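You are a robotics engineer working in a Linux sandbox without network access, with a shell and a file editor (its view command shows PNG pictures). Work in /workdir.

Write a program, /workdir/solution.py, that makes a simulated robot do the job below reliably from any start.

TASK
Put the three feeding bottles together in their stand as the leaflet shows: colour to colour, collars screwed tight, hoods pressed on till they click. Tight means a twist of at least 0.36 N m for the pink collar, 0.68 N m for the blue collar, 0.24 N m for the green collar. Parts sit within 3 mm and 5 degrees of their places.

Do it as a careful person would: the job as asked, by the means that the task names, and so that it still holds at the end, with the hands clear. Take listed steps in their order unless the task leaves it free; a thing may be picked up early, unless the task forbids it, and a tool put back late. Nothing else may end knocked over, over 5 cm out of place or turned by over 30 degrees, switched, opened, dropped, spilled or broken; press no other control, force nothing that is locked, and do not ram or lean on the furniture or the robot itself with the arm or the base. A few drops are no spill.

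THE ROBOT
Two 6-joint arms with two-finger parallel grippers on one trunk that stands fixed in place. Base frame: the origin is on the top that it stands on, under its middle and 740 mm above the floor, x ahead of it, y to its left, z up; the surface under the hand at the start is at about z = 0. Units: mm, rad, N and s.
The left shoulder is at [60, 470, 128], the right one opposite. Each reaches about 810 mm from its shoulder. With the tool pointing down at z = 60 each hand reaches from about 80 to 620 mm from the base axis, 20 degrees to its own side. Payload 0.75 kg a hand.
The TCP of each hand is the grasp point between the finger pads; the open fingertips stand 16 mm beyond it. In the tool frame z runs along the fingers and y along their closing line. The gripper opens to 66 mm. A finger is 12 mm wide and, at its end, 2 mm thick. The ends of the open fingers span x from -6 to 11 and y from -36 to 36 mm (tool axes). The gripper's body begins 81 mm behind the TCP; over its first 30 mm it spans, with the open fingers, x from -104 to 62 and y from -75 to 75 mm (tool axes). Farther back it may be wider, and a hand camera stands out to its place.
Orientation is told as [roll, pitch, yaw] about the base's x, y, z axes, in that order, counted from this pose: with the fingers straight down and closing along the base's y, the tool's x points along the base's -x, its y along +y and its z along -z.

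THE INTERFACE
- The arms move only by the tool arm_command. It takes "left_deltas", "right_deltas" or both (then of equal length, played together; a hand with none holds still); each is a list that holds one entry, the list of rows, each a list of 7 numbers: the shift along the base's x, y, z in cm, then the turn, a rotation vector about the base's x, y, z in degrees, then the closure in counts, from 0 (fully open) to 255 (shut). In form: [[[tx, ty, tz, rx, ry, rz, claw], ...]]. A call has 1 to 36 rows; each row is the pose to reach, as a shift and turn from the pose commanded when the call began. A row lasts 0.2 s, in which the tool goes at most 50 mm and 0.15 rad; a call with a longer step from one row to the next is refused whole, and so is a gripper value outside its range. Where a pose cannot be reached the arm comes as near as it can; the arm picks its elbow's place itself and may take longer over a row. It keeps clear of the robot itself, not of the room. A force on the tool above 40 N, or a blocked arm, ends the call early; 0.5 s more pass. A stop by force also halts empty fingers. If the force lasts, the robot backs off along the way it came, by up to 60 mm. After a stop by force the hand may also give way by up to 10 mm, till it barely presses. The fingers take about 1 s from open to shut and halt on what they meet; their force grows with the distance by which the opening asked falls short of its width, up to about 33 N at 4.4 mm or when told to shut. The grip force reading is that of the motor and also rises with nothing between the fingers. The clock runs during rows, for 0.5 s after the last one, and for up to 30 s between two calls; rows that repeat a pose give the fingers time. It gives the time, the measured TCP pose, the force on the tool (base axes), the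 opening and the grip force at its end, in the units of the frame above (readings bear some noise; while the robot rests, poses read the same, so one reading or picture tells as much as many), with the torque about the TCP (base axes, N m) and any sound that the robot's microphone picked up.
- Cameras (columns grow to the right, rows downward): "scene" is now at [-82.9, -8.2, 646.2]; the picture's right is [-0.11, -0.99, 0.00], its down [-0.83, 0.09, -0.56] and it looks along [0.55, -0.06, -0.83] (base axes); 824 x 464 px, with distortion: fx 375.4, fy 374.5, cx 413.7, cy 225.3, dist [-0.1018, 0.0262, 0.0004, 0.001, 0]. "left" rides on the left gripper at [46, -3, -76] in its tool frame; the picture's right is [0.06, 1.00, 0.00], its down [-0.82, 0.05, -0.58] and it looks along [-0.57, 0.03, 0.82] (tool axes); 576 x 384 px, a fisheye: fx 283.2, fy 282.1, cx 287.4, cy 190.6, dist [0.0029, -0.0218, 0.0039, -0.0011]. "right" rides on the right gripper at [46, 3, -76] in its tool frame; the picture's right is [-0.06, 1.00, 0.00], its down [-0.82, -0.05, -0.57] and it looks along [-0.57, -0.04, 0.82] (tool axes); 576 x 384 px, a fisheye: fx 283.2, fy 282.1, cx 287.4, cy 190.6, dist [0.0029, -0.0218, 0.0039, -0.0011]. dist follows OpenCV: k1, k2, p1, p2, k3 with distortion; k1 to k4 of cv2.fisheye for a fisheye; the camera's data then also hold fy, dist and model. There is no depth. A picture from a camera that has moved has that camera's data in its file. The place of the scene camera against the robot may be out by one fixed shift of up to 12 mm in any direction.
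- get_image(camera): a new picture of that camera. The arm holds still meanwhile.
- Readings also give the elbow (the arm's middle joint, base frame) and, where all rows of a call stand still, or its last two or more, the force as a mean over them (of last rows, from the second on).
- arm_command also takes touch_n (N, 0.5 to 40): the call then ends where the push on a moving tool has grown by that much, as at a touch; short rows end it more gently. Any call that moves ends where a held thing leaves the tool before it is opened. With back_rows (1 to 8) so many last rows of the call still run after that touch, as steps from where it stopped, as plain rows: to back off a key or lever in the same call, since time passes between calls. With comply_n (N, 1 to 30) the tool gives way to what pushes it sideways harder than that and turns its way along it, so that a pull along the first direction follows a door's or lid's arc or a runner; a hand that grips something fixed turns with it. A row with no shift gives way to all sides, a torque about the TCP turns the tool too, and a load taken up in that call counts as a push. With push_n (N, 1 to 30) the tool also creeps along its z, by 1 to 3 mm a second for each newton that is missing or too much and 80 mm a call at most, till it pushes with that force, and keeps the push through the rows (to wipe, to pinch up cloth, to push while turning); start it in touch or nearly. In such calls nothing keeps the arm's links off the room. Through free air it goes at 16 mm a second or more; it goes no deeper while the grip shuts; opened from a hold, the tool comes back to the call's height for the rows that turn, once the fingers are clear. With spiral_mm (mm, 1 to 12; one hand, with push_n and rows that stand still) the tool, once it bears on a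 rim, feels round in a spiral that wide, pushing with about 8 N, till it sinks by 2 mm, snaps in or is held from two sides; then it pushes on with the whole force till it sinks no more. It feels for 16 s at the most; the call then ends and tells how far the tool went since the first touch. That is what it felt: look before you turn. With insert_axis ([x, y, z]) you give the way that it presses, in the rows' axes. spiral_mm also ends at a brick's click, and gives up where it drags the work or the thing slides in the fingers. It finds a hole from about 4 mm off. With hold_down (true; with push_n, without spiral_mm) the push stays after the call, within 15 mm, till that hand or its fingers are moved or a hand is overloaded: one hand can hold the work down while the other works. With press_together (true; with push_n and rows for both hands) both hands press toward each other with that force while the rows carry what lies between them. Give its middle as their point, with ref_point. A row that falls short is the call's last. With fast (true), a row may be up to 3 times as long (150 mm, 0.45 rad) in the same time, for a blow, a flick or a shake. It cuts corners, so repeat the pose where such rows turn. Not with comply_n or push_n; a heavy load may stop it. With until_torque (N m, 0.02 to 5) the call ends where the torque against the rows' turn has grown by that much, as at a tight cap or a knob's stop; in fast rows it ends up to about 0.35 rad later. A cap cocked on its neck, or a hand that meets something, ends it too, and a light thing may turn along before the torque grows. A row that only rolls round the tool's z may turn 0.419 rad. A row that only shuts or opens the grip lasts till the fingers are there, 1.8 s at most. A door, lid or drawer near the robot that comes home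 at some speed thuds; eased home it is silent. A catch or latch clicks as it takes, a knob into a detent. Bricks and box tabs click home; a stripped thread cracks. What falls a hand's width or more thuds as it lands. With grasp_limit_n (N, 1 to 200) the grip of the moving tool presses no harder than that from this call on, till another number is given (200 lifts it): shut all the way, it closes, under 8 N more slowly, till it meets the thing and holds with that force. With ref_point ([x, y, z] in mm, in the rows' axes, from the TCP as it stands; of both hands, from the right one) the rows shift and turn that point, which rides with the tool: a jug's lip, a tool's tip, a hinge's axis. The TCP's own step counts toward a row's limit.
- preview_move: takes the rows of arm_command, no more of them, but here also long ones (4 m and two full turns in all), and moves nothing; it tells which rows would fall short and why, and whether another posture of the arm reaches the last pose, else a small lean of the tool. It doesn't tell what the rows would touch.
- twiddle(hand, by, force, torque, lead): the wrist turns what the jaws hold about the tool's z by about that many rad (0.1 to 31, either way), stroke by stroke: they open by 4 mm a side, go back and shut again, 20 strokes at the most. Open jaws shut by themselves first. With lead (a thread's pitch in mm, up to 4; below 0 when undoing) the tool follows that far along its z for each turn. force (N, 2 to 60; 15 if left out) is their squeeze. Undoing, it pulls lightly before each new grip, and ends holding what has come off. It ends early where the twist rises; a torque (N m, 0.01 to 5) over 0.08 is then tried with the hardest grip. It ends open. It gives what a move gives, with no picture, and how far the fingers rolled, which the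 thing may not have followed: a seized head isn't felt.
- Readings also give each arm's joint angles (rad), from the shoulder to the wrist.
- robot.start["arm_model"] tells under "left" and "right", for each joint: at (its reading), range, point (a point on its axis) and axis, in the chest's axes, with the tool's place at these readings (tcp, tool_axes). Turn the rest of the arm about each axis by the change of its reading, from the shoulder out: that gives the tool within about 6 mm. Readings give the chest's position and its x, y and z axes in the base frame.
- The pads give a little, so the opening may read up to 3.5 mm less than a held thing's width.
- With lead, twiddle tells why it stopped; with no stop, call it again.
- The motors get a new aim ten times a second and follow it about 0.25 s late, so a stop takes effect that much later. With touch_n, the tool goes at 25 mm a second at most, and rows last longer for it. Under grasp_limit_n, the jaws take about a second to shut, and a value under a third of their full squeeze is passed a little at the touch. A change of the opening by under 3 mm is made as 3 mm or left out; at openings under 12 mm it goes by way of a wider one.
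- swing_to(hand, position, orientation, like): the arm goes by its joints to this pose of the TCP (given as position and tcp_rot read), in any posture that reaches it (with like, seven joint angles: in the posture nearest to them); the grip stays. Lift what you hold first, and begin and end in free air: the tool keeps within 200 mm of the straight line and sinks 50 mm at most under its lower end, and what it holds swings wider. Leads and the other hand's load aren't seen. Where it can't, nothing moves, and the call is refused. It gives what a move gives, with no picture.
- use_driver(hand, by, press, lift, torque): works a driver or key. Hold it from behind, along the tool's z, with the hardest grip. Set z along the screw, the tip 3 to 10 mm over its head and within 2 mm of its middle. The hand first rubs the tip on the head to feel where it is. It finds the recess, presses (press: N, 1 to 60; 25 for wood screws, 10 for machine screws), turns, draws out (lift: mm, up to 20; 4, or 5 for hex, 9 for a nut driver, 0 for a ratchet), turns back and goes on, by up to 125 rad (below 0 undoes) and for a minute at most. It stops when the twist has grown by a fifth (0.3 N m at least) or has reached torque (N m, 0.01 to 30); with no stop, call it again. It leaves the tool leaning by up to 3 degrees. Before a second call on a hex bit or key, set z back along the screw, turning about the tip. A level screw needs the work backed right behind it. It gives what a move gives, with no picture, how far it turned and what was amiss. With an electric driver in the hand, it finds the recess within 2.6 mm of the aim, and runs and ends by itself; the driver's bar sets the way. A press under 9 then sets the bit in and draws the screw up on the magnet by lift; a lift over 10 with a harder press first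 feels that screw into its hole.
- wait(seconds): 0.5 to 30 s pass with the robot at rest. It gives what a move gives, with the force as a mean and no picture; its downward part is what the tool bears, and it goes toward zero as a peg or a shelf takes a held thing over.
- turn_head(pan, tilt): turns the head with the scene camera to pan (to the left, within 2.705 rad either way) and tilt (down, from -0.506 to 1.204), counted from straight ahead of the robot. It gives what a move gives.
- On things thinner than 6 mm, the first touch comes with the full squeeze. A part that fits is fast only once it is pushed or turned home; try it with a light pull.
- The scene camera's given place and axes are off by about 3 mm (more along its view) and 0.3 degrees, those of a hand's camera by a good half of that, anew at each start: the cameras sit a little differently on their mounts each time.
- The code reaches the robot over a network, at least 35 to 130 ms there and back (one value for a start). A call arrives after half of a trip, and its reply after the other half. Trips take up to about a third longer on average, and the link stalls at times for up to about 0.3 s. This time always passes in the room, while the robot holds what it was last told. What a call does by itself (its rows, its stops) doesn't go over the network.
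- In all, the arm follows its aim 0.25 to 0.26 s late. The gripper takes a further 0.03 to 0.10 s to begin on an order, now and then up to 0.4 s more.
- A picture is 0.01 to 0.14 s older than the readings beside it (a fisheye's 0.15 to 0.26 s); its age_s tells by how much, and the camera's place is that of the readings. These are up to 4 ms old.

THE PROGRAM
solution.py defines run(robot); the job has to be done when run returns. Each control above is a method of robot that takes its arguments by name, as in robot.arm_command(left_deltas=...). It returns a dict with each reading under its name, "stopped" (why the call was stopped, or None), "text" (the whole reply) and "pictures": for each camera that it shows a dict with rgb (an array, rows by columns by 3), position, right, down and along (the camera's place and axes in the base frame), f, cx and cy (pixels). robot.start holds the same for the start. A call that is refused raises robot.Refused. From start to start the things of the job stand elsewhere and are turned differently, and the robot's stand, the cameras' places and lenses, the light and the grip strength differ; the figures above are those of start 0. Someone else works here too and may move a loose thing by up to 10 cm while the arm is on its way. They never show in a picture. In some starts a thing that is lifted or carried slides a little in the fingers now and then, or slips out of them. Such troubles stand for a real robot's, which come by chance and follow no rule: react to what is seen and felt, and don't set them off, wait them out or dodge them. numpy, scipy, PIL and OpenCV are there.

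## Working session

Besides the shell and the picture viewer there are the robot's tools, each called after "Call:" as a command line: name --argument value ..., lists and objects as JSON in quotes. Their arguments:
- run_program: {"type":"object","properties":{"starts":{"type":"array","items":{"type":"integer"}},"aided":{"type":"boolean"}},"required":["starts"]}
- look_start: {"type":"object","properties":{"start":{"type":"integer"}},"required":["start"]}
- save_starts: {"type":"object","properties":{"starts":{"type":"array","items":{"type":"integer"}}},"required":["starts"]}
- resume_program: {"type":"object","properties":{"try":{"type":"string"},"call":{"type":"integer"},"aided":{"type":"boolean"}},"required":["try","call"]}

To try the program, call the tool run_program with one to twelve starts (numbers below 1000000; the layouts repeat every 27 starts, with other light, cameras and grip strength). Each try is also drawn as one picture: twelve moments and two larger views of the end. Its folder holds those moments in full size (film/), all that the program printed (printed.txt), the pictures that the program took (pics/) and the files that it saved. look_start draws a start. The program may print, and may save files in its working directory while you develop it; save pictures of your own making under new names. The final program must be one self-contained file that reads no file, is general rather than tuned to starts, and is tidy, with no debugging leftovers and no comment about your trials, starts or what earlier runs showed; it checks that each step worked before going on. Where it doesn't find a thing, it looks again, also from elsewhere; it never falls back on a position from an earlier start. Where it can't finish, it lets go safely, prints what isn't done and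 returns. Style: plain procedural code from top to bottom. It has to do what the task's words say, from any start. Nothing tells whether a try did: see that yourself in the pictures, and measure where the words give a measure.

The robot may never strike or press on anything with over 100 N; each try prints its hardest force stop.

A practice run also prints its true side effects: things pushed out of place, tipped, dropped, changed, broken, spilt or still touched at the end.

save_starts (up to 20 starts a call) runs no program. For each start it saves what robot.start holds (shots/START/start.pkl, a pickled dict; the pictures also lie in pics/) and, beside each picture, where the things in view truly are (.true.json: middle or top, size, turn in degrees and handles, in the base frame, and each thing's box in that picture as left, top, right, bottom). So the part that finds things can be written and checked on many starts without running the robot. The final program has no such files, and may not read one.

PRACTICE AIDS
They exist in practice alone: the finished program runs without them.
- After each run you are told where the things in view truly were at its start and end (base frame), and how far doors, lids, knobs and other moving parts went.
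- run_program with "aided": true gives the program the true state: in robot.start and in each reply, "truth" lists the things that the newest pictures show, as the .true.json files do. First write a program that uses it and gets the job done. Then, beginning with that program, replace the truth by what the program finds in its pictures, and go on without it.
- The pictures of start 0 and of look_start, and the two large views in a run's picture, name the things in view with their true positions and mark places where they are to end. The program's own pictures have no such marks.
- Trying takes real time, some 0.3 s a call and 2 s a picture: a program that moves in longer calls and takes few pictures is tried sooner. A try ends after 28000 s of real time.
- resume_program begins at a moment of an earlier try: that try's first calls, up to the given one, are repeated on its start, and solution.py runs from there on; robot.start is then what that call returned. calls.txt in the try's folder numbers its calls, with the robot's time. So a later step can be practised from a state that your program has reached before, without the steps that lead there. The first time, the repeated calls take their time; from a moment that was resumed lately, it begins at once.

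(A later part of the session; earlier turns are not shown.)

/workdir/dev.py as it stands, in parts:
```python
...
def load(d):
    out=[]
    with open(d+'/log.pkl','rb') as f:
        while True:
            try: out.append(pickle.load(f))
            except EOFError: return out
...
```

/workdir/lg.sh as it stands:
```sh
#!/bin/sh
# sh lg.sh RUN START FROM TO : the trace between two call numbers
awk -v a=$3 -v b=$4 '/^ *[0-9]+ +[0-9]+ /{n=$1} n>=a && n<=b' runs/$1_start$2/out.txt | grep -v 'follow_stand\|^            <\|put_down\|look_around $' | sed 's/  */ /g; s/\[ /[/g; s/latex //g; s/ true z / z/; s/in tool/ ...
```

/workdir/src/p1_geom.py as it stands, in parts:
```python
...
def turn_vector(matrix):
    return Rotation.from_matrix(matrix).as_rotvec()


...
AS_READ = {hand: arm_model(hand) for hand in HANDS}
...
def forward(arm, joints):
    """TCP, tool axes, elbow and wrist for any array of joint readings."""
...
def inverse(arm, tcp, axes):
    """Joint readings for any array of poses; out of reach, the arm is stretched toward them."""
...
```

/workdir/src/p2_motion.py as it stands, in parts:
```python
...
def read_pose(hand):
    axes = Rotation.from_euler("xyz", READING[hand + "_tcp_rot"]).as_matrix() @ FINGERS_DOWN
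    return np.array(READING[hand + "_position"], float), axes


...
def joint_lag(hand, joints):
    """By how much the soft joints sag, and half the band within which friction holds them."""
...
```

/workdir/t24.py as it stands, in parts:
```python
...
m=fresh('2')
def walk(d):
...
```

```bash
cd /workdir; grep -h "Setback" runs/020_*/out.txt | sed 's/pink\|blue\|green/X/; s/left\|right/H/' | sort | uniq -c | sort -rn | cut -c1-150; cat > moved.py <<'EOF'
"""things whose true place changed while no hand was near"""
import sys,glob,numpy as np
from dev import load
for d in sorted(glob.glob('runs/%s_*'%sys.argv[1]),key=lambda d:int(d.split('start')[1])):
    L=load(d); last={}; hands=[]; out=[]
    for n,(name,k,r,_) in enumerate(L):
        if 'left_position' in r: hands.append((n,np.array([r['left_position'],r['right_position']])))
        for t in r.get('truth') or []:
            if 'size' not in t or 'teat' in t['name']: continue
            c=np.array(t['centre']); p=last.get(t['name'])
            if p and np.linalg.norm(c-p[1])>8:
                near=min([np.linalg.norm(H-p[1],axis=1).min() for m,H in hands if m>=p[0]-3] or [999])
                if near>50 and not('stand' in t['name'] and near<60): out.append('%s #%d-%d %s->%s near %.0f'%(t['name'],p[0],n,p[1].astype(int),c.astype(int),near))
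            last[t['name']]=(n,c)
    print(d,*out[:6],sep='\n    ')
EOF
python3 moved.py 020
```

```text
     28 Setback: the H hand didn't get hold of the teat
     15 Setback: the X hood isn't as expected
     14 Setback: the latex teat isn't as expected
     14 Setback: no room to screw the X collar
     14 Setback: can't bring the hood to its place
     10 Setback: the latex teat doesn't sit H
      7 Setback: the H hand didn't get hold of the bottle
      4 Setback: the X hood doesn't go into its seat
      3 Setback: the latex teat doesn't go into its seat
      3 Setback: the H hand didn't get hold of the collar
      2 Setback: the X collar isn't as expected
      2 Setback: the X collar doesn't go into its seat
      2 Setback: can't bring the collar to its place
      1 Setback: the stand isn't where it was
      1 Setback: the stand has been moved
      1 Setback: the X hood hasn't clicked
      1 Setback: the H hand didn't get hold of the hood
      1 Setback: row 6 steps farther than a row can; nothing moved
      1 Setback: can't bring the teat to its place
      1 <run_path>.Setback: the X hood doesn't go into its seat
      1     raise Setback(f"the {name_of(part)} doesn't go into its seat")
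runs/020_start0
    pink feeding bottle #221-222 [541  45  85]->[547  34  84] near 95
    pink feeding bottle #223-224 [563  11  59]->[619  39  35] near 54
    blue feeding bottle #226-227 [447  61  81]->[435  55  84] near 96
runs/020_start1
    bottle stand #51-52 [475 -26  24]->[537 -24  24] near 87
runs/020_start2
    blue feeding bottle #170-171 [452 -87  81]->[453 -86 102] near 78
    blue feeding bottle #177-178 [452 -86  91]->[452 -87  81] near 68
runs/020_start3
    green feeding bottle #447-448 [ 367 -118   81]->[ 373 -125   83] near 81
    green feeding bottle #458-459 [ 366 -118   81]->[ 374 -126   84] near 83
    green feeding bottle #469-470 [ 366 -119   81]->[ 374 -127   84] near 82
    green feeding bottle #480-481 [ 366 -119   81]->[ 373 -125   84] near 81
    green feeding bottle #491-492 [ 366 -119   81]->[ 374 -128   84] near 83
    green feeding bottle #497-498 [ 374 -121   83]->[ 366 -119   81] near 81
runs/020_start4
    blue feeding bottle #471-472 [447  57  81]->[440  53  84] near 102
    blue feeding bottle #472-473 [440  53  84]->[427  49  84] near 69
    blue feeding bottle #498-499 [427  49  84]->[423 -10  36] near 200
    green hood #498-499 [367 -43  32]->[365 -51  32] near 133
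    blue feeding bottle #500-501 [423 -16  35]->[425  -2  35] near 101
runs/020_start5
runs/020_start6
runs/020_start7
    pink feeding bottle #199-200 [539  39  81]->[536  49  84] near 125
    pink feeding bottle #245-246 [522  59  84]->[508  44  86] near 132
    blue feeding bottle #245-246 [455  57  81]->[441  36  88] near 120
    green feeding bottle #245-246 [373  74  81]->[369  61  84] near 149
    pink feeding bottle #249-250 [508  44  86]->[500  89  54] near 126
    green feeding bottle #249-250 [370  62  84]->[372  72  81] near 148
runs/020_start8
    green feeding bottle #477-478 [477  18  82]->[488  19  85] near 85
    green hood #480-481 [371 -33  32]->[349 -34  31] near 159
runs/020_start9
    bottle leaflet #265-266 [197 -69 133]->[195 -77 133] near 273
    pink feeding bottle #292-293 [377 -81  81]->[395 -33  60] near 108
    blue feeding bottle #440-441 [459 -59  87]->[459 -59 113] near 72
    blue feeding bottle #444-445 [459 -59 113]->[458 -57  94] near 59
    pink feeding bottle #446-447 [393 -25  58]->[392 -17  57] near 127
    blue feeding bottle #446-447 [458 -56  94]->[456 -54  83] near 67
```

```bash
cd /workdir; sh lg.sh 020 2 145 182 | cut -c1-185; echo; sh lg.sh 020 9 188 300 | cut -c1-185 | grep -v "search\|follow" | head -70
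```

```text
 145 204 pick_up left <blue collar [626.3 315.7 8.3] 0°> axes(tilt 53 head -53)
 149 208 refit -> <blue collar [626.4 315.6 8.4] 0°> err [3.3 -0.3 -0.1] z20 tilt 0 yaw 52 sup 0.83 
 150 210 settle -> [-0.2 -0.7 -0.5] F [-6.2 1.0 1.6] w 66.1 
 153 214 check_hold -> <blue collar [628.0 317.0 68.1] 0°> err [3.0 -1.0 0.6] z79 tilt 1 yaw 52 T [11.9 0.9 14.8] [-45.2 -0.0 -35.2] sup 0.80 w 54.0 
 157 218 check_hold -> <blue collar [453.0 -84.8 193.4] 1°> err [0.9 0.4 1.9] z203 tilt 1 yaw 26 T [14.3 1.3 15.9] [-44.5 0.3 -36.0] sup 1.00 w 53.6 
 159 221 settle -> [0.2 -0.2 0.6] F [-0.2 0.9 0.7] w 53.6 
 160 223 lower -> 12.12 (aim 4) off [0.3 -1.7] F [1.8 -1.0 11.2] w 53.6 
 161 226 wiggle -> 11.34 off [-0.3 -0.1] F [-4.8 6.6 5.4] w 53.6 
 162 228 wiggle -> 11.27 off [-1.8 0.8] F [-4.4 5.9 4.5] w 53.6 
 162 228 insert -> False 
 166 230 check_hold -> <blue collar [450.7 -85.4 168.6] 2°> err [1.4 0.9 1.1] z179 tilt 1 yaw 26 T [13.9 1.4 16.4] [-43.9 0.1 -36.8] sup 0.94 w 53.6 
 168 233 settle -> [0.7 0.4 1.3] F [-4.5 2.7 -0.3] w 53.6 
 169 234 lower -> 3.98 (aim 4) off [1.0 0.1] F [1.2 -1.6 7.5] w 53.6 
 170 236 lower -> 3.95 (aim -1) off [1.1 -1.1] F [2.6 -4.7 10.9] w 53.6 
 170 236 insert -> False 
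 174 237 check_hold -> <blue collar [454.3 -86.0 158.8] 1°> err [1.2 0.9 1.3] z169 tilt 1 yaw 25 T [16.2 1.3 16.7] [-44.1 0.1 -36.6] sup 0.78 w 53.6 
 177 241 settle -> [1.2 0.3 3.4] F [-8.1 6.0 -3.8] w 53.6 
 178 242 lower -> 2.26 (aim 4) off [-1.3 -1.4] F [-3.0 -1.6 4.1] w 53.6 
 178 242 insert -> True 

 190 246 check_hold -> <teat [544.7 -38.8 179.5] 1°> err [1.0 2.1 1.5] z201 tilt 1 yaw 49 T [22.9 0.4 21.4] [-45.3 1.5 -35.0] sup 0.79 w 22.0 
 191 249 settle -> [0.8 -0.3 0.8] F [6.9 -7.3 0.0] w 22.0 
 192 250 lower -> 2.78 (aim -1) off [-0.6 -1.3] F [1.5 -1.5 7.9] w 22.0 
 193 251 lower -> 2.52 (aim -1) off [-0.1 -1.4] F [3.6 -3.8 11.0] w 22.0 
 193 251 insert -> True 
 198 256 check_seated -> <teat [545.6 -41.7 135.6] 0° in green> err [1.6 0.3 -1.4] z160 tilt 0 yaw 48 sup 0.41 
 198 256 transfer <pink collar [480.5 167.6 8.9] 8°> <pink collar [377.5 -81.4 135.1] 0° in pink>
 198 256 pick_up left <pink collar [480.5 167.6 8.9] 8°> axes(tilt 38 head -67)
 202 259 refit -> <pink collar [480.3 167.0 7.0] 1°> err [2.1 -1.1 -1.5] z20 tilt 0 yaw 145 sup 0.59 
 203 262 settle -> [-0.4 0.6 -1.5] F [-5.3 3.2 1.7] w 65.9 
 206 266 check_hold -> <pink collar [477.4 161.7 67.8] 1°> err [2.1 -0.3 -0.7] z80 tilt 4 yaw 144 T [11.9 1.0 17.1] [-34.0 0.3 -46.1] sup 0.62 w 53.6 
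 210 269 check_hold -> <pink collar [377.7 -80.4 197.5] 7°> err [2.4 0.8 1.9] z207 tilt 6 yaw 137 T [11.2 1.2 15.2] [-31.3 0.8 -48.0] sup 0.99 w 53.6 
 211 271 settle -> [-0.3 -0.2 1.6] F [-5.3 8.3 -1.4] w 53.6 
 212 273 lower -> 13.90 (aim 4) off [1.4 -2.3] F [1.2 -0.3 12.2] w 53.6 
 213 276 wiggle -> 14.24 off [0.3 0.1] F [-3.9 6.5 4.9] w 53.6 
 214 279 wiggle -> 15.55 off [0.5 0.0] F [-3.6 6.0 5.8] w 53.6 
 214 279 insert -> False 
 218 280 check_hold -> <pink collar [377.1 -81.6 174.8] 16°> err [1.9 1.5 2.8] z183 tilt 16 yaw 139 T [11.1 1.1 14.3] [-33.1 0.8 -46.7] sup 0.96 w 53.6 
 221 284 settle -> [1.1 -0.1 0.9] F [-2.9 5.2 -2.3] w 53.6 
 222 286 lower -> 14.54 (aim 4) off [0.0 -2.0] F [-0.4 -2.2 11.4] w 53.6 
 223 289 wiggle -> 14.75 off [-1.8 0.5] F [-3.4 6.0 4.2] w 53.6 
 224 292 wiggle -> 15.86 off [-1.0 0.2] F [-2.8 5.9 5.0] w 53.6 
 224 292 insert -> False 
 228 293 check_hold -> <pink collar [374.4 -83.1 176.3] 15°> err [2.4 1.7 2.4] z185 tilt 15 yaw 137 T [11.5 1.1 14.3] [-34.2 0.8 -46.0] sup 0.94 w 53.6 
 230 296 settle -> [-0.6 0.7 -0.9] F [0.6 -0.5 2.6] w 53.6 
 231 298 lower -> 14.77 (aim 4) off [0.1 -3.3] F [0.7 0.1 12.2] w 53.6 
 232 301 wiggle -> 14.66 off [1.2 0.8] F [-2.1 4.4 4.5] w 53.6 
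 233 304 wiggle -> 16.18 off [1.0 0.3] F [-3.3 6.1 5.5] w 53.6 
 233 304 insert -> False 
 237 305 check_hold -> <pink collar [377.9 -82.9 174.0] 14°> err [1.8 1.5 1.2] z184 tilt 16 yaw 137 T [12.7 1.2 14.2] [-38.0 1.1 -42.9] sup 0.81 w 53.6 
 238 308 settle -> [0.0 -0.1 0.4] F [-3.8 7.0 -1.0] w 53.6 
 239 309 lower -> 6.60 (aim 4) off [0.5 -1.8] F [1.4 0.1 4.0] w 53.6 
 240 310 lower -> 4.96 (aim -1) off [0.8 -1.5] F [1.0 0.1 12.4] w 53.6 
 240 310 insert -> False 
 244 312 check_hold -> <pink collar [376.8 -85.4 164.8] 11°> err [2.0 1.7 2.1] z174 tilt 13 yaw 136 T [12.3 0.8 13.0] [-40.4 1.5 -40.6] sup 0.89 w 53.6 
 247 316 settle -> [-0.7 -1.2 1.1] F [-2.5 3.9 -0.5] w 53.6 
 248 318 lower -> 14.91 (aim 4) off [-0.0 -1.6] F [-1.1 2.4 11.5] w 53.6 
 249 321 wiggle -> 15.00 off [-3.2 0.3] F [-3.7 6.1 5.3] w 53.6 
 250 324 wiggle -> 16.33 off [-3.2 -1.0] F [-3.7 4.5 5.8] w 53.6 
 250 324 insert -> False 
 254 325 check_hold -> <pink collar [371.1 -84.4 173.8] 15°> err [1.7 1.2 1.9] z183 tilt 17 yaw 131 T [13.0 0.7 12.7] [-40.9 1.9 -40.1] sup 0.90 w 53.6 
Setback: the pink collar doesn't go into its seat
 254 325 recover 
 258 332 check_hold -> <pink collar [482.8 169.0 68.6] 5°> err [1.2 0.3 1.0] z79 tilt 7 yaw -90 T [12.1 0.2 13.7] [-40.9 1.4 -40.1] sup 0.86 w 53.6 
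 259 335 lower -> 6.27 (aim 0) off [0.5 0.0] F [0.1 0.5 13.0] w 53.6 
 264 339 refit -> <pink collar [482.1 169.2 7.6] 0°> err [2.1 1.2 -0.9] z20 tilt 0 yaw -89 sup 0.77 
 266 342 transfer <pink collar [482.1 169.2 7.6] 0°> <pink collar [378.6 -82.4 135.3] 0° in pink>
 266 342 pick_up left <pink collar [482.1 169.2 7.6] 0°> axes(tilt 37 head 45)
 270 344 refit -> <pink collar [482.6 169.2 7.5] 0°> err [2.7 1.3 -1.0] z20 tilt 0 yaw -89 sup 0.48 
 273 348 settle -> [-2.5 2.9 -0.9] F [4.1 -8.1 10.2] w 65.9 
 276 352 check_hold -> <pink collar [479.3 183.7 43.1] 5°> err [0.9 0.8 0.5] z54 tilt 5 yaw -88 T [11.6 0.8 14.8] [-41.8 0.8 -39.2] sup 0.78 w 54.4 
 280 358 check_hold -> <pink collar [393.9 -74.8 176.4] 5°> err [1.5 1.0 1.9] z186 tilt 6 yaw 142 T [13.7 0.9 14.2] [-41.9 0.9 -39.1] sup 0.91 w 54.4 
 284 360 check_hold -> <pink collar [392.6 -75.4 173.0] 4°> err [2.3 1.4 1.5] z183 tilt 6 yaw 142 T [12.5 0.6 13.5] [-41.9 0.9 -39.1] sup 0.84 w 54.4 
 288 362 check_hold -> <pink collar [392.0 -75.1 170.3] 4°> err [1.7 0.7 1.8] z180 tilt 6 yaw 141 T [12.7 0.7 13.5] [-41.9 0.8 -39.1] sup 0.89 w 54.4 
 292 364 check_hold -> <pink collar [391.4 -75.6 169.7] 4°> err [2.1 1.2 1.1] z180 tilt 6 yaw 142 T [12.7 0.5 13.7] [-41.9 0.7 -39.1] sup 0.87 w 54.4 
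Setback: can't bring the collar to its place
 292 364 recover 
 296 370 check_hold -> <pink collar [493.9 180.0 43.9] 22°> err [1.3 -0.2 3.6] z51 tilt 57 yaw -96 T [11.7 0.7 12.3] [-27.8 0.7 -50.1] sup 0.63 w 54.4 
Setback: can't bring the collar to its place
 ! 297 stopped in row 1 (left hand): the force on the tool changed by as much as was asked; the commanded pose now lies on the row's line, as far along as the tool got | 
```

```bash
cd /workdir; python3 t24.py runs/020_start9 196 232 2>&1 | grep " l " | cut -c1-150;  python3 t24.py runs/020_start9 255 282 2>&1 | grep " l " | cut -c1-150
```

```text
199 l 10 3.5s pos-cmd [ -3.00  -2.00 -13.00] q [ 0.41  0.21  1.98  0.93  0.55 -1.52] q-qc [-0.01  0.02  0.04  0.16 -0.02 -0.16] F [ 4.00 -1.00 -2.00] 
203 l 7 2.6s pos-cmd [-4.00  5.00 -8.00] q [ 0.50  0.44  1.77  0.68  0.54 -1.22] q-qc [-0.02 -0.00  0.06  0.15 -0.05 -0.15] F [-5.00  3.00  2.00] 
204 l 2 1.7s pos-cmd [-4.00  3.00 -8.00] q [ 0.51  0.44  1.77  0.68  0.54 -1.21] q-qc [-0.02 -0.00  0.06  0.14 -0.05 -0.14] F [-2.00  1.00  1.00] 
205 l 8 2.2s pos-cmd [ -8.00   1.00 -22.00] q [ 0.50  0.33  1.75  0.65  0.62 -1.16] q-qc [-0.01  0.02  0.07  0.12 -0.05 -0.13] F [-0.00 -2.00 -3.00] 
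207 l 12 3.1s pos-cmd [  2.00   4.00 -14.00] q [ 0.99  0.57  0.93  0.23  0.98 -0.40] q-qc [-0.01 -0.05  0.14  0.03 -0.12 -0.04] F [-4.00  7.00 -2.00] 
211 l 7 2.6s pos-cmd [  1.00   5.00 -14.00] q [ 1.00  0.61  1.00  0.21  0.92 -0.40] q-qc [-0.01 -0.04  0.14  0.04 -0.12 -0.04] F [-5.00  8.00 -1.00] 
212 l 4 1.4s pos-cmd [4.00 0.00 9.00] q [ 0.99  0.56  1.12  0.27  0.77 -0.46] q-qc [-0.01 -0.05  0.08  0.05 -0.12 -0.04] F [ 1.00 -0.00 12.00] 
213 l 12 3.0s pos-cmd [ 1.00  2.00 -1.00] q [ 0.99  0.52  1.22  0.32  0.66 -0.51] q-qc [-0.01 -0.03  0.08  0.06 -0.10 -0.06] F [-4.00  6.00  5.00] 
214 l 12 3.0s pos-cmd [ 2.00  3.00 -0.00] q [ 0.99  0.49  1.29  0.39  0.56 -0.59] q-qc [-0.01 -0.03  0.08  0.08 -0.10 -0.08] F [-4.00  6.00  6.00] 
215 l 5 1.5s pos-cmd [  0.00   1.00 -31.00] q [ 0.99  0.45  1.31  0.43  0.53 -0.62] q-qc [-0.00  0.01  0.09  0.08 -0.10 -0.09] F [ 0.00 -0.00 -3.00] 
219 l 5 2.2s pos-cmd [  2.00   5.00 -14.00] q [ 1.00  0.58  1.06  0.23  0.84 -0.41] q-qc [-0.01 -0.04  0.13  0.04 -0.12 -0.04] F [-5.00  7.00 -2.00] 
220 l 2 1.1s pos-cmd [  2.00   4.00 -14.00] q [ 1.00  0.59  1.04  0.24  0.85 -0.41] q-qc [-0.01 -0.03  0.12  0.04 -0.11 -0.04] F [-1.00  3.00 -0.00] 
221 l 2 0.9s pos-cmd [  0.00   3.00 -15.00] q [ 1.00  0.59  1.04  0.23  0.87 -0.41] q-qc [-0.01 -0.03  0.12  0.04 -0.11 -0.04] F [-3.00  5.00 -2.00] 
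222 l 4 1.4s pos-cmd [-3.00 -4.00  8.00] q [ 0.99  0.55  1.14  0.29  0.74 -0.48] q-qc [ 0.00 -0.04  0.08  0.06 -0.12 -0.05] F [-0.00 -2.00 11.00] 
223 l 12 3.0s pos-cmd [-0.00  2.00 -2.00] q [ 0.99  0.51  1.23  0.34  0.64 -0.54] q-qc [-0.01 -0.03  0.09  0.06 -0.11 -0.06] F [-3.00  6.00  4.00] 
224 l 12 3.0s pos-cmd [ 1.00  2.00 -1.00] q [ 0.99  0.49  1.29  0.42  0.56 -0.63] q-qc [-0.01 -0.03  0.08  0.09 -0.10 -0.09] F [-3.00  6.00  5.00] 
225 l 5 1.6s pos-cmd [ -0.00   1.00 -30.00] q [ 0.98  0.45  1.30  0.46  0.55 -0.67] q-qc [-0.01  0.01  0.09  0.09 -0.09 -0.09] F [-0.00  1.00 -3.00] 
229 l 5 2.1s pos-cmd [  1.00   4.00 -13.00] q [ 0.99  0.58  1.06  0.28  0.85 -0.48] q-qc [-0.01 -0.03  0.12  0.05 -0.11 -0.05] F [-4.00  8.00 -2.00] 
230 l 2 1.0s pos-cmd [ 2.00  2.00 -7.00] q [ 0.99  0.58  1.06  0.28  0.83 -0.49] q-qc [-0.01 -0.03  0.10  0.05 -0.11 -0.05] F [ 1.00 -0.00  3.00] 
231 l 4 1.4s pos-cmd [ 2.00 -1.00 10.00] q [ 0.98  0.55  1.17  0.35  0.69 -0.56] q-qc [-0.01 -0.04  0.07  0.07 -0.11 -0.06] F [ 1.00  0.00 12.00] 
232 l 12 2.9s pos-cmd [ 2.00  3.00 -2.00] q [ 0.98  0.50  1.28  0.43  0.58 -0.66] q-qc [-0.01 -0.03  0.08  0.09 -0.10 -0.09] F [-2.00  4.00  4.00] 
255 l 28 6.8s pos-cmd [ -4.00   1.00 -10.00] q [ 0.92  0.81  1.02 -0.82  1.64  1.96] q-qc [ 0.02  0.04 -0.00 -0.05  0.03  0.01] F [-3.00  4.00  2.00] 
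259 l 11 3.2s pos-cmd [5.00 4.00 8.00] q [ 0.93  0.92  1.04 -0.86  1.60  2.07] q-qc [ 0.01  0.02 -0.03 -0.07  0.05  0.01] F [ 0.00  0.00 13.00] 
260 l 2 1.6s pos-cmd [5.00 4.00 8.00] q [ 0.93  0.92  1.04 -0.86  1.60  2.07] q-qc [ 0.01  0.02 -0.03 -0.07  0.05  0.01] F [-2.00  3.00  0.00] 
261 l 8 2.2s pos-cmd [ -0.00   4.00 -10.00] q [ 1.03  1.00  0.77 -0.89  1.83  1.98] q-qc [ 0.01  0.05 -0.02 -0.05  0.03  0.00] F [-5.00  8.00  0.00] 
265 l 2 1.4s pos-cmd [ -0.00   4.00 -10.00] q [ 1.03  1.00  0.77 -0.89  1.83  1.98] q-qc [ 0.01  0.05 -0.02 -0.05  0.03  0.00] F [-3.00  8.00 -0.00] 
266 l 8 1.4s pos-cmd [ 15.00  10.00 -34.00] q [ 1.10  1.20  0.30 -1.02  2.06  1.78] q-qc [-0.02  0.03  0.10 -0.03 -0.05  0.04] F [-3.00  5.00  1.00] 
267 l 8 2.4s pos-cmd [  9.00   7.00 -43.00] q [ 0.94  0.72  1.23 -0.73  1.39  1.91] q-qc [-0.00  0.10  0.01 -0.08 -0.02  0.03] F [ 5.00 -6.00 -2.00] 
271 l 5 2.0s pos-cmd [  1.00  -6.00 -15.00] q [ 0.89  0.75  1.28 -0.78  1.27  1.94] q-qc [ 0.03  0.07 -0.03 -0.09  0.03  0.04] F [-8.00 -3.00 17.00] 
272 l 2 1.0s pos-cmd [ 10.00  -9.00 -14.00] q [ 0.89  0.75  1.28 -0.78  1.27  1.94] q-qc [ 0.02  0.07 -0.03 -0.10 -0.01  0.04] F [ 0.00 -7.00 11.00] 
273 l 2 1.0s pos-cmd [ 13.00 -12.00 -13.00] q [ 0.90  0.75  1.28 -0.78  1.29  1.94] q-qc [ 0.02  0.07 -0.04 -0.10 -0.03  0.04] F [ 4.00 -8.00 10.00] 
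274 l 2 1.7s pos-cmd [ 12.00 -11.00 -13.00] q [ 0.90  0.75  1.28 -0.78  1.30  1.94] q-qc [ 0.02  0.07 -0.04 -0.10 -0.02  0.04] F [ 2.00 -8.00 12.00] 
275 l 8 2.2s pos-cmd [  7.00   9.00 -46.00] q [ 0.90  0.73  1.25 -0.83  1.45  1.88] q-qc [-0.00  0.10  0.03 -0.08 -0.03  0.05] F [-0.00 -0.00 -3.00] 
277 l 25 5.7s pos-cmd [ 16.00  10.00 -33.00] q [ 0.90  0.51  1.20  0.64  0.71 -0.93] q-qc [-0.04 -0.01  0.16  0.16 -0.15 -0.21] F [-2.00  3.00 -0.00] 
281 l 5 2.1s pos-cmd [ 15.00  11.00 -38.00] q [ 0.90  0.52  1.20  0.65  0.71 -0.94] q-qc [-0.04 -0.01  0.17  0.16 -0.16 -0.21] F [-2.00  4.00 -1.00] 
```

```bash
cd /workdir; cat > t27.py <<'EOF'
from t24 import *
for s in range(10):
    d=f'runs/020_start{s}'; bad={h:False for h in m.HANDS}; cnt=0
    for n,h,k,r,P,dt in walk(d):
        if h is None: continue
        if r['stopped']:
            if not all(bad.values()): print(s,n,h,'stop',r['stopped'][:60])
            bad={h:True for h in m.HANDS}; continue
        p,R=m.read_pose(h); ang=np.degrees(np.linalg.norm(m.turn_vector(R@P[-1][1].T)))
        if not bad[h] and (ang>3.7 and abs(r[h+'_force'][2])<8 or dt<0.2*len(P)+0.3):
            Q=np.array([m.inverse(m.AS_READ[h],*x) for x in P]); q=np.delete(r[h+'_joint angles'],2)
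            print(s,n,h,len(P),'%.1fs'%dt,'ang %.1f'%ang,'q',q,'q-qc',q-Q[-1],'\n     min',Q.min(0),'max',Q.max(0),'F',np.round(r[h+'_force'])); bad[h]=True
EOF
python3 t27.py 2>&1 | tail -50 | cut -c1-200
```

```text
0 222 right 15 3.1s ang 20.2 q [ 0.77  0.57  1.37  0.39 -0.02 -0.79] q-qc [ 0.00 -0.13 -0.01 -2.43 -0.36  2.15] 
     min [ 0.76  0.54  1.37 -2.24  0.00 -2.96] max [0.78 0.70 1.41 2.82 0.35 1.81] F [ 3.00 -2.00 10.00]
1 62 right 8 2.2s ang 4.3 q [ 0.81  0.83  0.75 -0.04  1.10  0.05] q-qc [-0.01  0.05  0.03  0.01 -0.00  0.00] 
     min [ 0.80  0.78  0.72 -0.05  0.89  0.05] max [ 0.81  0.82  0.89 -0.04  1.10  0.06] F [ 2.00  0.00 -5.00]
1 304 right stop stopped in row 7 (right hand): the torque grew by the amount
2 246 right stop stopped in row 4 (right hand): the torque grew by the amount
3 153 left stop stopped in row 1 (left hand): the held thing left the tool; 
4 45 right 8 2.3s ang 3.9 q [ 0.75  0.93  0.81 -0.16  0.50  0.19] q-qc [-0.00  0.04  0.02 -0.02  0.00  0.02] 
     min [ 0.75  0.89  0.79 -0.20  0.37  0.17] max [ 0.75  0.96  0.84 -0.15  0.49  0.23] F [ 1.00  0.00 -3.00]
5 310 right stop stopped in row 19 (right hand): the torque grew by the amoun
6 263 left stop stopped in row 10 (left hand): the torque grew by the amount
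7 64 left 2 1.0s ang 3.7 q [0.72 0.72 0.87 0.03 1.03 0.09] q-qc [-0.00  0.04  0.02 -0.00  0.00 -0.00] 
     min [0.72 0.68 0.85 0.03 1.03 0.09] max [0.72 0.68 0.85 0.03 1.03 0.09] F [ 2.00 -1.00 -2.00]
8 61 right 7 2.0s ang 3.7 q [ 0.76  0.77  0.84 -0.32  0.86  0.51] q-qc [ 0.00  0.05  0.01 -0.00  0.01  0.01] 
     min [ 0.75  0.72  0.83 -0.37  0.73  0.51] max [ 0.75  0.74  0.94 -0.32  0.85  0.58] F [ 0.00  0.00 -2.00]
9 40 right 8 2.2s ang 3.9 q [ 0.79  0.73  0.87  0.20  1.32 -0.89] q-qc [-0.00  0.05  0.01  0.00  0.01 -0.01] 
     min [ 0.80  0.68  0.85  0.20  1.11 -0.94] max [ 0.80  0.72  1.02  0.23  1.32 -0.87] F [ 2.00  0.00 -5.00]
9 111 left 7 2.0s ang 3.8 q [ 0.55  1.01  0.60  0.84  0.62 -0.98] q-qc [-0.00  0.05  0.02 -0.00  0.00 -0.00] 
     min [ 0.55  0.96  0.58  0.84  0.55 -1.15] max [ 0.55  0.99  0.67  0.99  0.62 -0.97] F [ 1.00 -1.00 -4.00]
```

```bash
cd /workdir; python3 t24.py runs/020_start9 96 199 2>&1 | grep " l " | awk '$3>2' | cut -c1-150; sh lg.sh 020 3 137 158 | cut -c1-170
```

```text
105 l 16 3.8s pos-cmd [ -1.00   5.00 -16.00] q [ 0.48  0.74  1.19  1.40  0.52 -1.63] q-qc [-0.01  0.01  0.02 -0.02  0.00  0.02] F [-5.00  4.00  2.00] 
109 l 7 2.5s pos-cmd [ -1.00   4.00 -18.00] q [ 0.54  1.03  0.71  1.03  0.53 -1.20] q-qc [-0.00  0.00  0.03  0.01 -0.01 -0.02] F [-8.00  4.00  1.00] 
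111 l 7 2.0s pos-cmd [  1.00   2.00 -44.00] q [ 0.55  1.01  0.60  0.84  0.62 -0.98] q-qc [-0.00  0.05  0.02 -0.00  0.00 -0.00] F [ 1.00 -1.00 -4.00] 
113 l 7 2.1s pos-cmd [  3.00   3.00 -32.00] q [ 0.62  0.85  0.87  1.11  0.83 -1.39] q-qc [-0.01  0.04  0.01 -0.01 -0.00  0.00] F [ 8.00 -5.00 -1.00] 
117 l 4 1.8s pos-cmd [  2.00   4.00 -10.00] q [ 0.62  0.87  0.90  1.16  0.80 -1.45] q-qc [-0.00  0.01  0.00 -0.02  0.00  0.02] F [ 1.00 -1.00  2.00] 
120 l 4 1.4s pos-cmd [  0.00   2.00 -12.00] q [ 0.63  0.90  0.89  1.14  0.81 -1.51] q-qc [-0.00  0.01  0.00 -0.01  0.00  0.00] F [-4.00  1.00  1.00] 
121 l 4 1.4s pos-cmd [ 1.00 -0.00  7.00] q [ 0.63  0.91  0.88  1.12  0.82 -1.52] q-qc [-0.00 -0.00  0.00  0.03  0.00  0.01] F [-2.00  2.00 11.00] 
122 l 6 1.7s pos-cmd [  1.00   3.00 -37.00] q [ 0.64  0.89  0.82  1.05  0.86 -1.44] q-qc [-0.00  0.04  0.02 -0.01  0.00  0.00] F [ 3.00 -2.00 -3.00] 
126 l 4 1.9s pos-cmd [ -5.00  -1.00 -18.00] q [ 0.61  0.93  0.78  1.13  0.92 -1.45] q-qc [ 0.01  0.01  0.02 -0.01 -0.00  0.00] F [-8.00  5.00 -0.00] 
129 l 4 1.3s pos-cmd [ -3.00  -1.00 -11.00] q [ 0.60  0.95  0.79  1.15  0.92 -1.48] q-qc [ 0.00  0.01  0.01 -0.00  0.00  0.00] F [-5.00  2.00  2.00] 
130 l 4 1.4s pos-cmd [-1.00  0.00  2.00] q [ 0.61  0.97  0.77  1.12  0.92 -1.49] q-qc [-0.00 -0.00  0.01  0.02  0.00  0.00] F [-6.00  5.00  7.00] 
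132 l 8 2.2s pos-cmd [ -2.00  -3.00 -27.00] q [ 0.52  0.77  1.05  1.19  0.98 -1.63] q-qc [ 0.01  0.04  0.01 -0.01 -0.00  0.00] F [ 6.00 -4.00 -1.00] 
136 l 16 4.7s pos-cmd [ 1.00 -1.00 -4.00] q [ 0.09 -0.38  1.93  0.03  1.55 -1.05] q-qc [ 0.00  0.01  0.00  0.00 -0.00 -0.01] F [ 3.00 -1.00  1.00] 
178 l 17 4.0s pos-cmd [  1.00   4.00 -10.00] q [ 0.53  1.09  0.53  0.81  1.93 -1.95] q-qc [-0.01  0.01  0.01 -0.01  0.00  0.01] F [-9.00  6.00  1.00] 
182 l 7 2.5s pos-cmd [ -1.00   5.00 -21.00] q [ 0.62  0.97  0.91  0.79  1.70 -2.09] q-qc [-0.00  0.04 -0.00 -0.01  0.00  0.01] F [ 8.00 -5.00 -2.00] 
185 l 7 1.9s pos-cmd [ -1.00   4.00 -25.00] q [ 0.62  0.91  0.84  0.81  1.77 -2.02] q-qc [-0.00  0.04  0.02 -0.01 -0.01 -0.01] F [ 1.00 -1.00 -2.00] 
187 l 18 4.3s pos-cmd [  1.00   4.00 -17.00] q [ 0.78  0.73  0.77  0.18  0.75 -0.27] q-qc [-0.01  0.01  0.02  0.01  0.01 -0.01] F [-7.00  7.00 -2.00] 
191 l 6 2.4s pos-cmd [  4.00   2.00 -29.00] q [ 0.78  0.73  0.89  0.20  0.63 -0.30] q-qc [-0.00  0.04  0.00 -0.01  0.01  0.01] F [ 7.00 -7.00  0.00] 
192 l 4 1.4s pos-cmd [3.00 1.00 2.00] q [ 0.79  0.73  0.92  0.21  0.59 -0.32] q-qc [-0.00 -0.00  0.00  0.00 -0.01  0.00] F [ 2.00 -2.00  8.00] 
193 l 3 1.2s pos-cmd [-1.00 -6.00  9.00] q [ 0.78  0.72  0.93  0.22  0.58 -0.33] q-qc [ 0.01 -0.00 -0.01  0.01 -0.01  0.00] F [ 4.00 -4.00 11.00] 
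195 l 8 2.2s pos-cmd [ -1.00  -4.00 -24.00] q [ 0.76  0.45  1.29  0.34  0.43 -0.46] q-qc [ 0.00  0.01  0.08  0.07 -0.11 -0.07] F [ 5.00 -6.00  0.00] 
199 l 10 3.5s pos-cmd [ -3.00  -2.00 -13.00] q [ 0.41  0.21  1.98  0.93  0.55 -1.52] q-qc [-0.01  0.02  0.04  0.16 -0.02 -0.16] F [ 4.00 -1.00 -2.00] 
 137 184 check_seated -> <teat [531.3 -57.4 136.7] 0° in pink> err [-1.7 4.6 -0.3] z160 tilt 0 yaw 127 sup 0.76 
 137 184 transfer <teat [636.4 106.9 7.8] 0°> <teat [450.9 -84.4 137.1] 0° in blue>
 138 189 pick_up left <teat [636.4 106.9 7.8] 0°> axes(tilt 45 head -52)
 142 192 refit -> <teat [635.7 106.1 8.1] 0°> err [-2.3 5.1 0.1] z31 tilt 0 yaw 106 sup 0.52 
 143 195 settle -> [-0.6 -0.7 1.3] F [-7.7 3.8 0.7] w 45.5 
 145 198 close_on X left teat F [-1.1 0.7 1.2] w 30.7
Setback: the left hand didn't get hold of the teat
 145 198 recover 
 147 202 transfer <teat [635.7 106.1 8.1] 0°> <teat [450.2 -85.7 137.7] 0° in blue>
 147 202 pick_up left <teat [635.7 106.1 8.1] 0°> axes(tilt 45 head -52)
 151 203 refit -> <teat [639.4 104.4 8.2] 0°> err [-2.6 5.4 0.2] z31 tilt 0 yaw 100 sup 0.50 
 152 206 settle -> [-0.8 0.9 -0.9] F [-1.4 0.5 1.7] w 45.5 
 ! 153 stopped in row 1 (left hand): the held thing left the tool; the commanded pose is now the measured one | None
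 154 209 close_on -> left teat F [2.0 -0.6 -0.3] w 23.8 
 156 211 check_hold -> <teat [646.5 102.4 77.0] 2°> err [-3.2 7.6 2.0] z98 tilt 2 yaw 101 T [17.4 0.4 18.9] [-40.8 0.1 -40.2] sup 0.90 w 22.1 
```

```bash
cd /workdir; python3 t24.py runs/020_start9 192 196 2>&1 | grep " l " | cut -c1-150; python3 - <<'EOF'
from t24 import *
for n,h,k,r,P,dt in walk('runs/020_start9'):
    if n in (194,195):
        print(n,np.array(k['left_deltas'][0]),np.array([m.inverse(m.AS_READ[h],*x) for x in P]),r['left_joint angles'],r['left_tcp_rot'],r['left_position'],r['left_ft_torque'],r['right_position'],sep='\n'); print(m.forward(m.AS_READ[h],np.delete(r['left_joint angles'],2))[0])
EOF
```

```text
192 l 4 1.4s pos-cmd [3.00 1.00 2.00] q [ 0.79  0.73  0.92  0.21  0.59 -0.32] q-qc [-0.00 -0.00  0.00  0.00 -0.01  0.00] F [ 2.00 -2.00  8.00] 
193 l 3 1.2s pos-cmd [-1.00 -6.00  9.00] q [ 0.78  0.72  0.93  0.22  0.58 -0.33] q-qc [ 0.01 -0.00 -0.01  0.01 -0.01  0.00] F [ 4.00 -4.00 11.00] 
194 l 2 2.0s pos-cmd [-1.00 -5.00  9.00] q [ 0.78  0.72  0.93  0.22  0.57 -0.33] q-qc [ 0.01 -0.00 -0.01  0.01 -0.02  0.00] F [ 0.00  0.00 -0.00] 
195 l 8 2.2s pos-cmd [ -1.00  -4.00 -24.00] q [ 0.76  0.45  1.29  0.34  0.43 -0.46] q-qc [ 0.00  0.01  0.08  0.07 -0.11 -0.07] F [ 5.00 -6.00  0.00] 
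194
[[ 0.00  0.00  0.00  0.00  0.00  0.00 76.92]
 [ 0.00  0.00  0.00  0.00  0.00  0.00 76.92]]
[[ 0.78  0.73  0.93  0.21  0.59 -0.33]
 [ 0.78  0.73  0.93  0.21  0.59 -0.33]]
[0.784, 0.723, 0.0, 0.927, 0.222, 0.572, -0.332]
[0.073, -0.934, -1.023]
[540.2, -41.7, 171.1]
[-0.01, 0.02, -0.04]
[308.1, -442.0, 233.3]
[539.79 -42.08 171.35]
195
[[-0.34  0.31  4.23 -3.29 -2.65  0.11 76.92]
 [-1.09  1.32  5.08 -3.24 -2.63  0.11 76.92]
 [-1.83  2.32  5.93 -3.19 -2.60  0.12 76.92]
 [-2.57  3.33  6.79 -3.15 -2.57  0.12 76.92]
 [-3.11  4.05  7.41 -3.11 -2.55  0.12 76.92]
 [-3.37  4.41  7.72 -3.10 -2.54  0.13 76.92]
 [-3.37  4.41  7.72 -3.10 -2.54  0.13 76.92]
 [-3.37  4.41  7.72 -3.10 -2.54  0.13 76.92]]
[[ 0.78  0.65  0.96  0.23  0.56 -0.34]
 [ 0.77  0.60  1.04  0.24  0.55 -0.36]
 [ 0.77  0.54  1.10  0.25  0.54 -0.37]
 [ 0.76  0.49  1.16  0.26  0.54 -0.38]
 [ 0.76  0.45  1.20  0.26  0.54 -0.38]
 [ 0.76  0.44  1.22  0.27  0.54 -0.39]
 [ 0.76  0.44  1.22  0.27  0.54 -0.39]
 [ 0.76  0.44  1.22  0.27  0.54 -0.39]]
[0.764, 0.449, 0.0, 1.292, 0.34, 0.431, -0.456]
[0.082, -0.998, -1.028]
[506.7, 3.6, 214.4]
[0.03, 0.05, -0.03]
[308.0, -442.0, 233.3]
[506.56   3.60 213.29]
```

```bash
cd /workdir; cat > t27.py <<'EOF'
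from t24 import *
for d in sorted(glob.glob('runs/%s_*'%sys.argv[1])):
    Q0={}; last={h:np.zeros(6) for h in m.HANDS}; hist={h:[] for h in m.HANDS}; cnt=0
    for n,h,k,r,P,dt in walk(d):
        if h is None: continue
        if r['stopped']: print(d[-2:],n,'stop'); break
        q=np.delete(r[h+'_joint angles'],2); qp=Q0.get(h,q); Q0[h]=q
        for x in P:
            qc=m.inverse(m.AS_READ[h],*x); sag,band=m.joint_lag(h,qc); qp=np.clip(qp,qc-sag-band,qc-sag+band)
        rows=np.array(k[h+'_deltas'][0]); hist[h].append('%d:%d%s'%(n,len(P),'g' if 'grasp_limit_n' in k else ''))
        if len(P)<6 or np.abs(rows[-1,:3]).max()<3: continue
        (p,R),(pp,Rp)=m.forward(m.AS_READ[h],q)[:2],m.forward(m.AS_READ[h],qp)[:2]
        e=np.append(p-pp,np.degrees(m.turn_vector(R@Rp.T)))
        if np.linalg.norm((e-last[h])[3:])>2.3: print(d[-2:],n,h,e.round(1),'was',last[h].round(1),'q5 %.2f'%q[4],hist[h][-4:],'F',np.round(r[h+'_force'])); cnt+=1
        last[h]=e
        if cnt>5: break
EOF
python3 t27.py 020 2>&1 | tail -50 | cut -c1-220
```

```text
t0 205 right [ 7.00 -1.20 45.50  3.60 -3.40 -1.00] was [ 0.90 -0.80 -3.30 -0.50 -0.10  0.10] q5 0.46 ['202:5', '203:2', '204:2', '205:6'] F [ 3.00  1.00 19.00]
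t0 222 right [  6.80 -26.20  47.80 -17.90  -6.70  -1.70] was [-7.50  9.70 44.10  2.60 -3.30  0.70] q5 -0.02 ['216:12', '217:12', '218:5', '222:15'] F [ 3.00 -2.00 10.00]
t0 225 right [ -9.60 -20.20  11.60 -20.60  -4.40   2.00] was [  6.80 -26.20  47.80 -17.90  -6.70  -1.70] q5 0.68 ['222:15', '223:2', '224:2', '225:28'] F [-6.00 -8.00 -0.00]
t0 227 right [ -8.80 -18.10  13.00 -19.50  -7.10   0.10] was [ -9.60 -20.20  11.60 -20.60  -4.40   2.00] q5 0.75 ['224:2', '225:28', '226:2g', '227:10'] F [ 4.00  7.00 -0.00]
t0 232 right [ -8.20 -18.70  14.20 -17.90 -10.30  -1.00] was [ -8.80 -18.10  13.00 -19.50  -7.10   0.10] q5 0.89 ['226:2g', '227:10', '231:2g', '232:10'] F [ 2.00  6.00 -1.00]
t0 233 right [ -8.10 -17.90  15.80 -13.20   1.00  16.30] was [ -8.20 -18.70  14.20 -17.90 -10.30  -1.00] q5 1.68 ['227:10', '231:2g', '232:10', '233:18'] F [3.00 1.00 1.00]
t1 304 stop
t2 246 stop
t3 153 stop
t4 472 right [ 2.00  0.50 25.90  2.40 -1.80 -0.00] was [-1.70  0.50 -3.00 -0.20  0.20  0.00] q5 0.64 ['469:2', '470:2', '471:6', '472:12'] F [4.00 4.00 8.00]
t4 475 right [-0.50 -0.90 -4.60 -0.30  0.10 -0.10] was [ 2.00  0.50 25.90  2.40 -1.80 -0.00] q5 0.70 ['472:12', '473:12', '474:2g', '475:8'] F [5.00 6.00 1.00]
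t5 278 right [21.40 -9.00 42.20  2.50 -4.80 -0.70] was [ 1.00 -0.30 -0.30 -0.50 -0.20 -0.10] q5 1.11 ['275:7', '276:2g', '277:2', '278:19'] F [-0.00 -7.00 17.00]
t5 279 right [ 0.90 -1.30 -1.60 -0.10 -0.20 -0.20] was [21.40 -9.00 42.20  2.50 -4.80 -0.70] q5 1.42 ['276:2g', '277:2', '278:19', '279:18'] F [-10.00  -6.00  -2.00]
t5 282 right [22.40 -9.60 47.20  2.50 -5.60 -0.70] was [ 0.90 -1.30 -1.60 -0.10 -0.20 -0.20] q5 1.10 ['279:18', '280:2g', '281:2', '282:19'] F [-2.00 -8.00 21.00]
t5 283 right [ 1.80 -2.10 -2.60 -0.30  0.20 -0.40] was [22.40 -9.60 47.20  2.50 -5.60 -0.70] q5 1.42 ['280:2g', '281:2', '282:19', '283:18'] F [-10.00  -6.00  -3.00]
t5 286 right [21.80 -9.00 45.50  2.50 -5.50 -0.20] was [ 1.80 -2.10 -2.60 -0.30  0.20 -0.40] q5 1.09 ['283:18', '284:2g', '285:2', '286:19'] F [-0.00 -7.00 20.00]
t5 287 right [ 0.50 -1.50 -1.50 -0.30 -0.10  0.00] was [21.80 -9.00 45.50  2.50 -5.50 -0.20] q5 1.42 ['284:2g', '285:2', '286:19', '287:18'] F [-10.00  -6.00  -2.00]
t6 251 left [-13.60 -27.70  50.70  -5.60  -3.20  -1.10] was [-1.80  0.30 -3.00  0.30  0.40 -0.30] q5 1.28 ['248:2', '249:2g', '250:2', '251:14'] F [-10.00   2.00  21.00]
t6 252 left [-2.40 -1.00 -2.30  0.20  0.20 -0.50] was [-13.60 -27.70  50.70  -5.60  -3.20  -1.10] q5 1.02 ['249:2g', '250:2', '251:14', '252:14'] F [-8.00  8.00 -2.00]
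t6 255 left [-13.40 -27.40  50.30  -5.40  -3.20  -1.40] was [-2.40 -1.00 -2.30  0.20  0.20 -0.50] q5 1.28 ['252:14', '253:2g', '254:2', '255:14'] F [-10.00   2.00  20.00]
t6 256 left [-1.40 -0.20 -2.00  0.10  0.30 -0.20] was [-13.40 -27.40  50.30  -5.40  -3.20  -1.40] q5 1.02 ['253:2g', '254:2', '255:14', '256:14'] F [-6.00  8.00 -1.00]
t6 259 left [-13.00 -27.60  50.10  -5.50  -3.30  -1.20] was [-1.40 -0.20 -2.00  0.10  0.30 -0.20] q5 1.27 ['256:14', '257:2g', '258:2', '259:14'] F [-10.00   2.00  21.00]
t6 260 left [-2.20 -0.60 -1.60  0.30  0.30 -0.30] was [-13.00 -27.60  50.10  -5.50  -3.30  -1.20] q5 1.02 ['257:2g', '258:2', '259:14', '260:14'] F [-6.00  8.00 -1.00]
t8 470 right [11.50  0.10 46.30  4.30 -3.90 -0.70] was [ 0.10  1.50 -1.60 -0.20  0.40 -0.30] q5 0.79 ['467:6', '468:2', '469:2', '470:7'] F [-1.00 -4.00 20.00]
t8 482 right [-0.10 -1.10 -2.00 -0.40  0.30 -0.20] was [-1.20  7.10 28.90  2.60 -2.60  0.80] q5 0.94 ['479:2', '480:4', '481:2g', '482:8'] F [5.00 5.00 1.00]
t9 195 left [-0.70 -0.10 -2.00 -2.90 -2.10  0.10] was [-0.20  1.50 -1.40  0.30  0.40 -0.10] q5 0.43 ['192:4', '193:3', '194:2g', '195:8'] F [ 5.00 -6.00  0.00]
t9 255 left [ 0.40 -0.50 -0.90  2.90 -2.10  0.40] was [-0.40  0.30 -2.00 -3.10 -0.80 -0.20] q5 1.64 ['249:12', '250:12', '251:5', '255:28'] F [-3.00  4.00  2.00]
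t9 277 left [ 14.40   7.50 -20.50  -4.40  -2.10  -0.10] was [  7.60   2.70 -27.60   4.00  -2.00  -1.20] q5 0.71 ['273:2', '274:2g', '275:8', '277:25'] F [-2.00  3.00 -0.00]
t9 293 left [ 10.30   8.50 -27.20   3.10  -2.80  -0.50] was [ 14.40   7.50 -20.50  -4.40  -2.10  -0.10] q5 1.11 ['281:5', '285:5', '289:5', '293:25'] F [-3.00  3.00  0.00]
t9 297 stop
```

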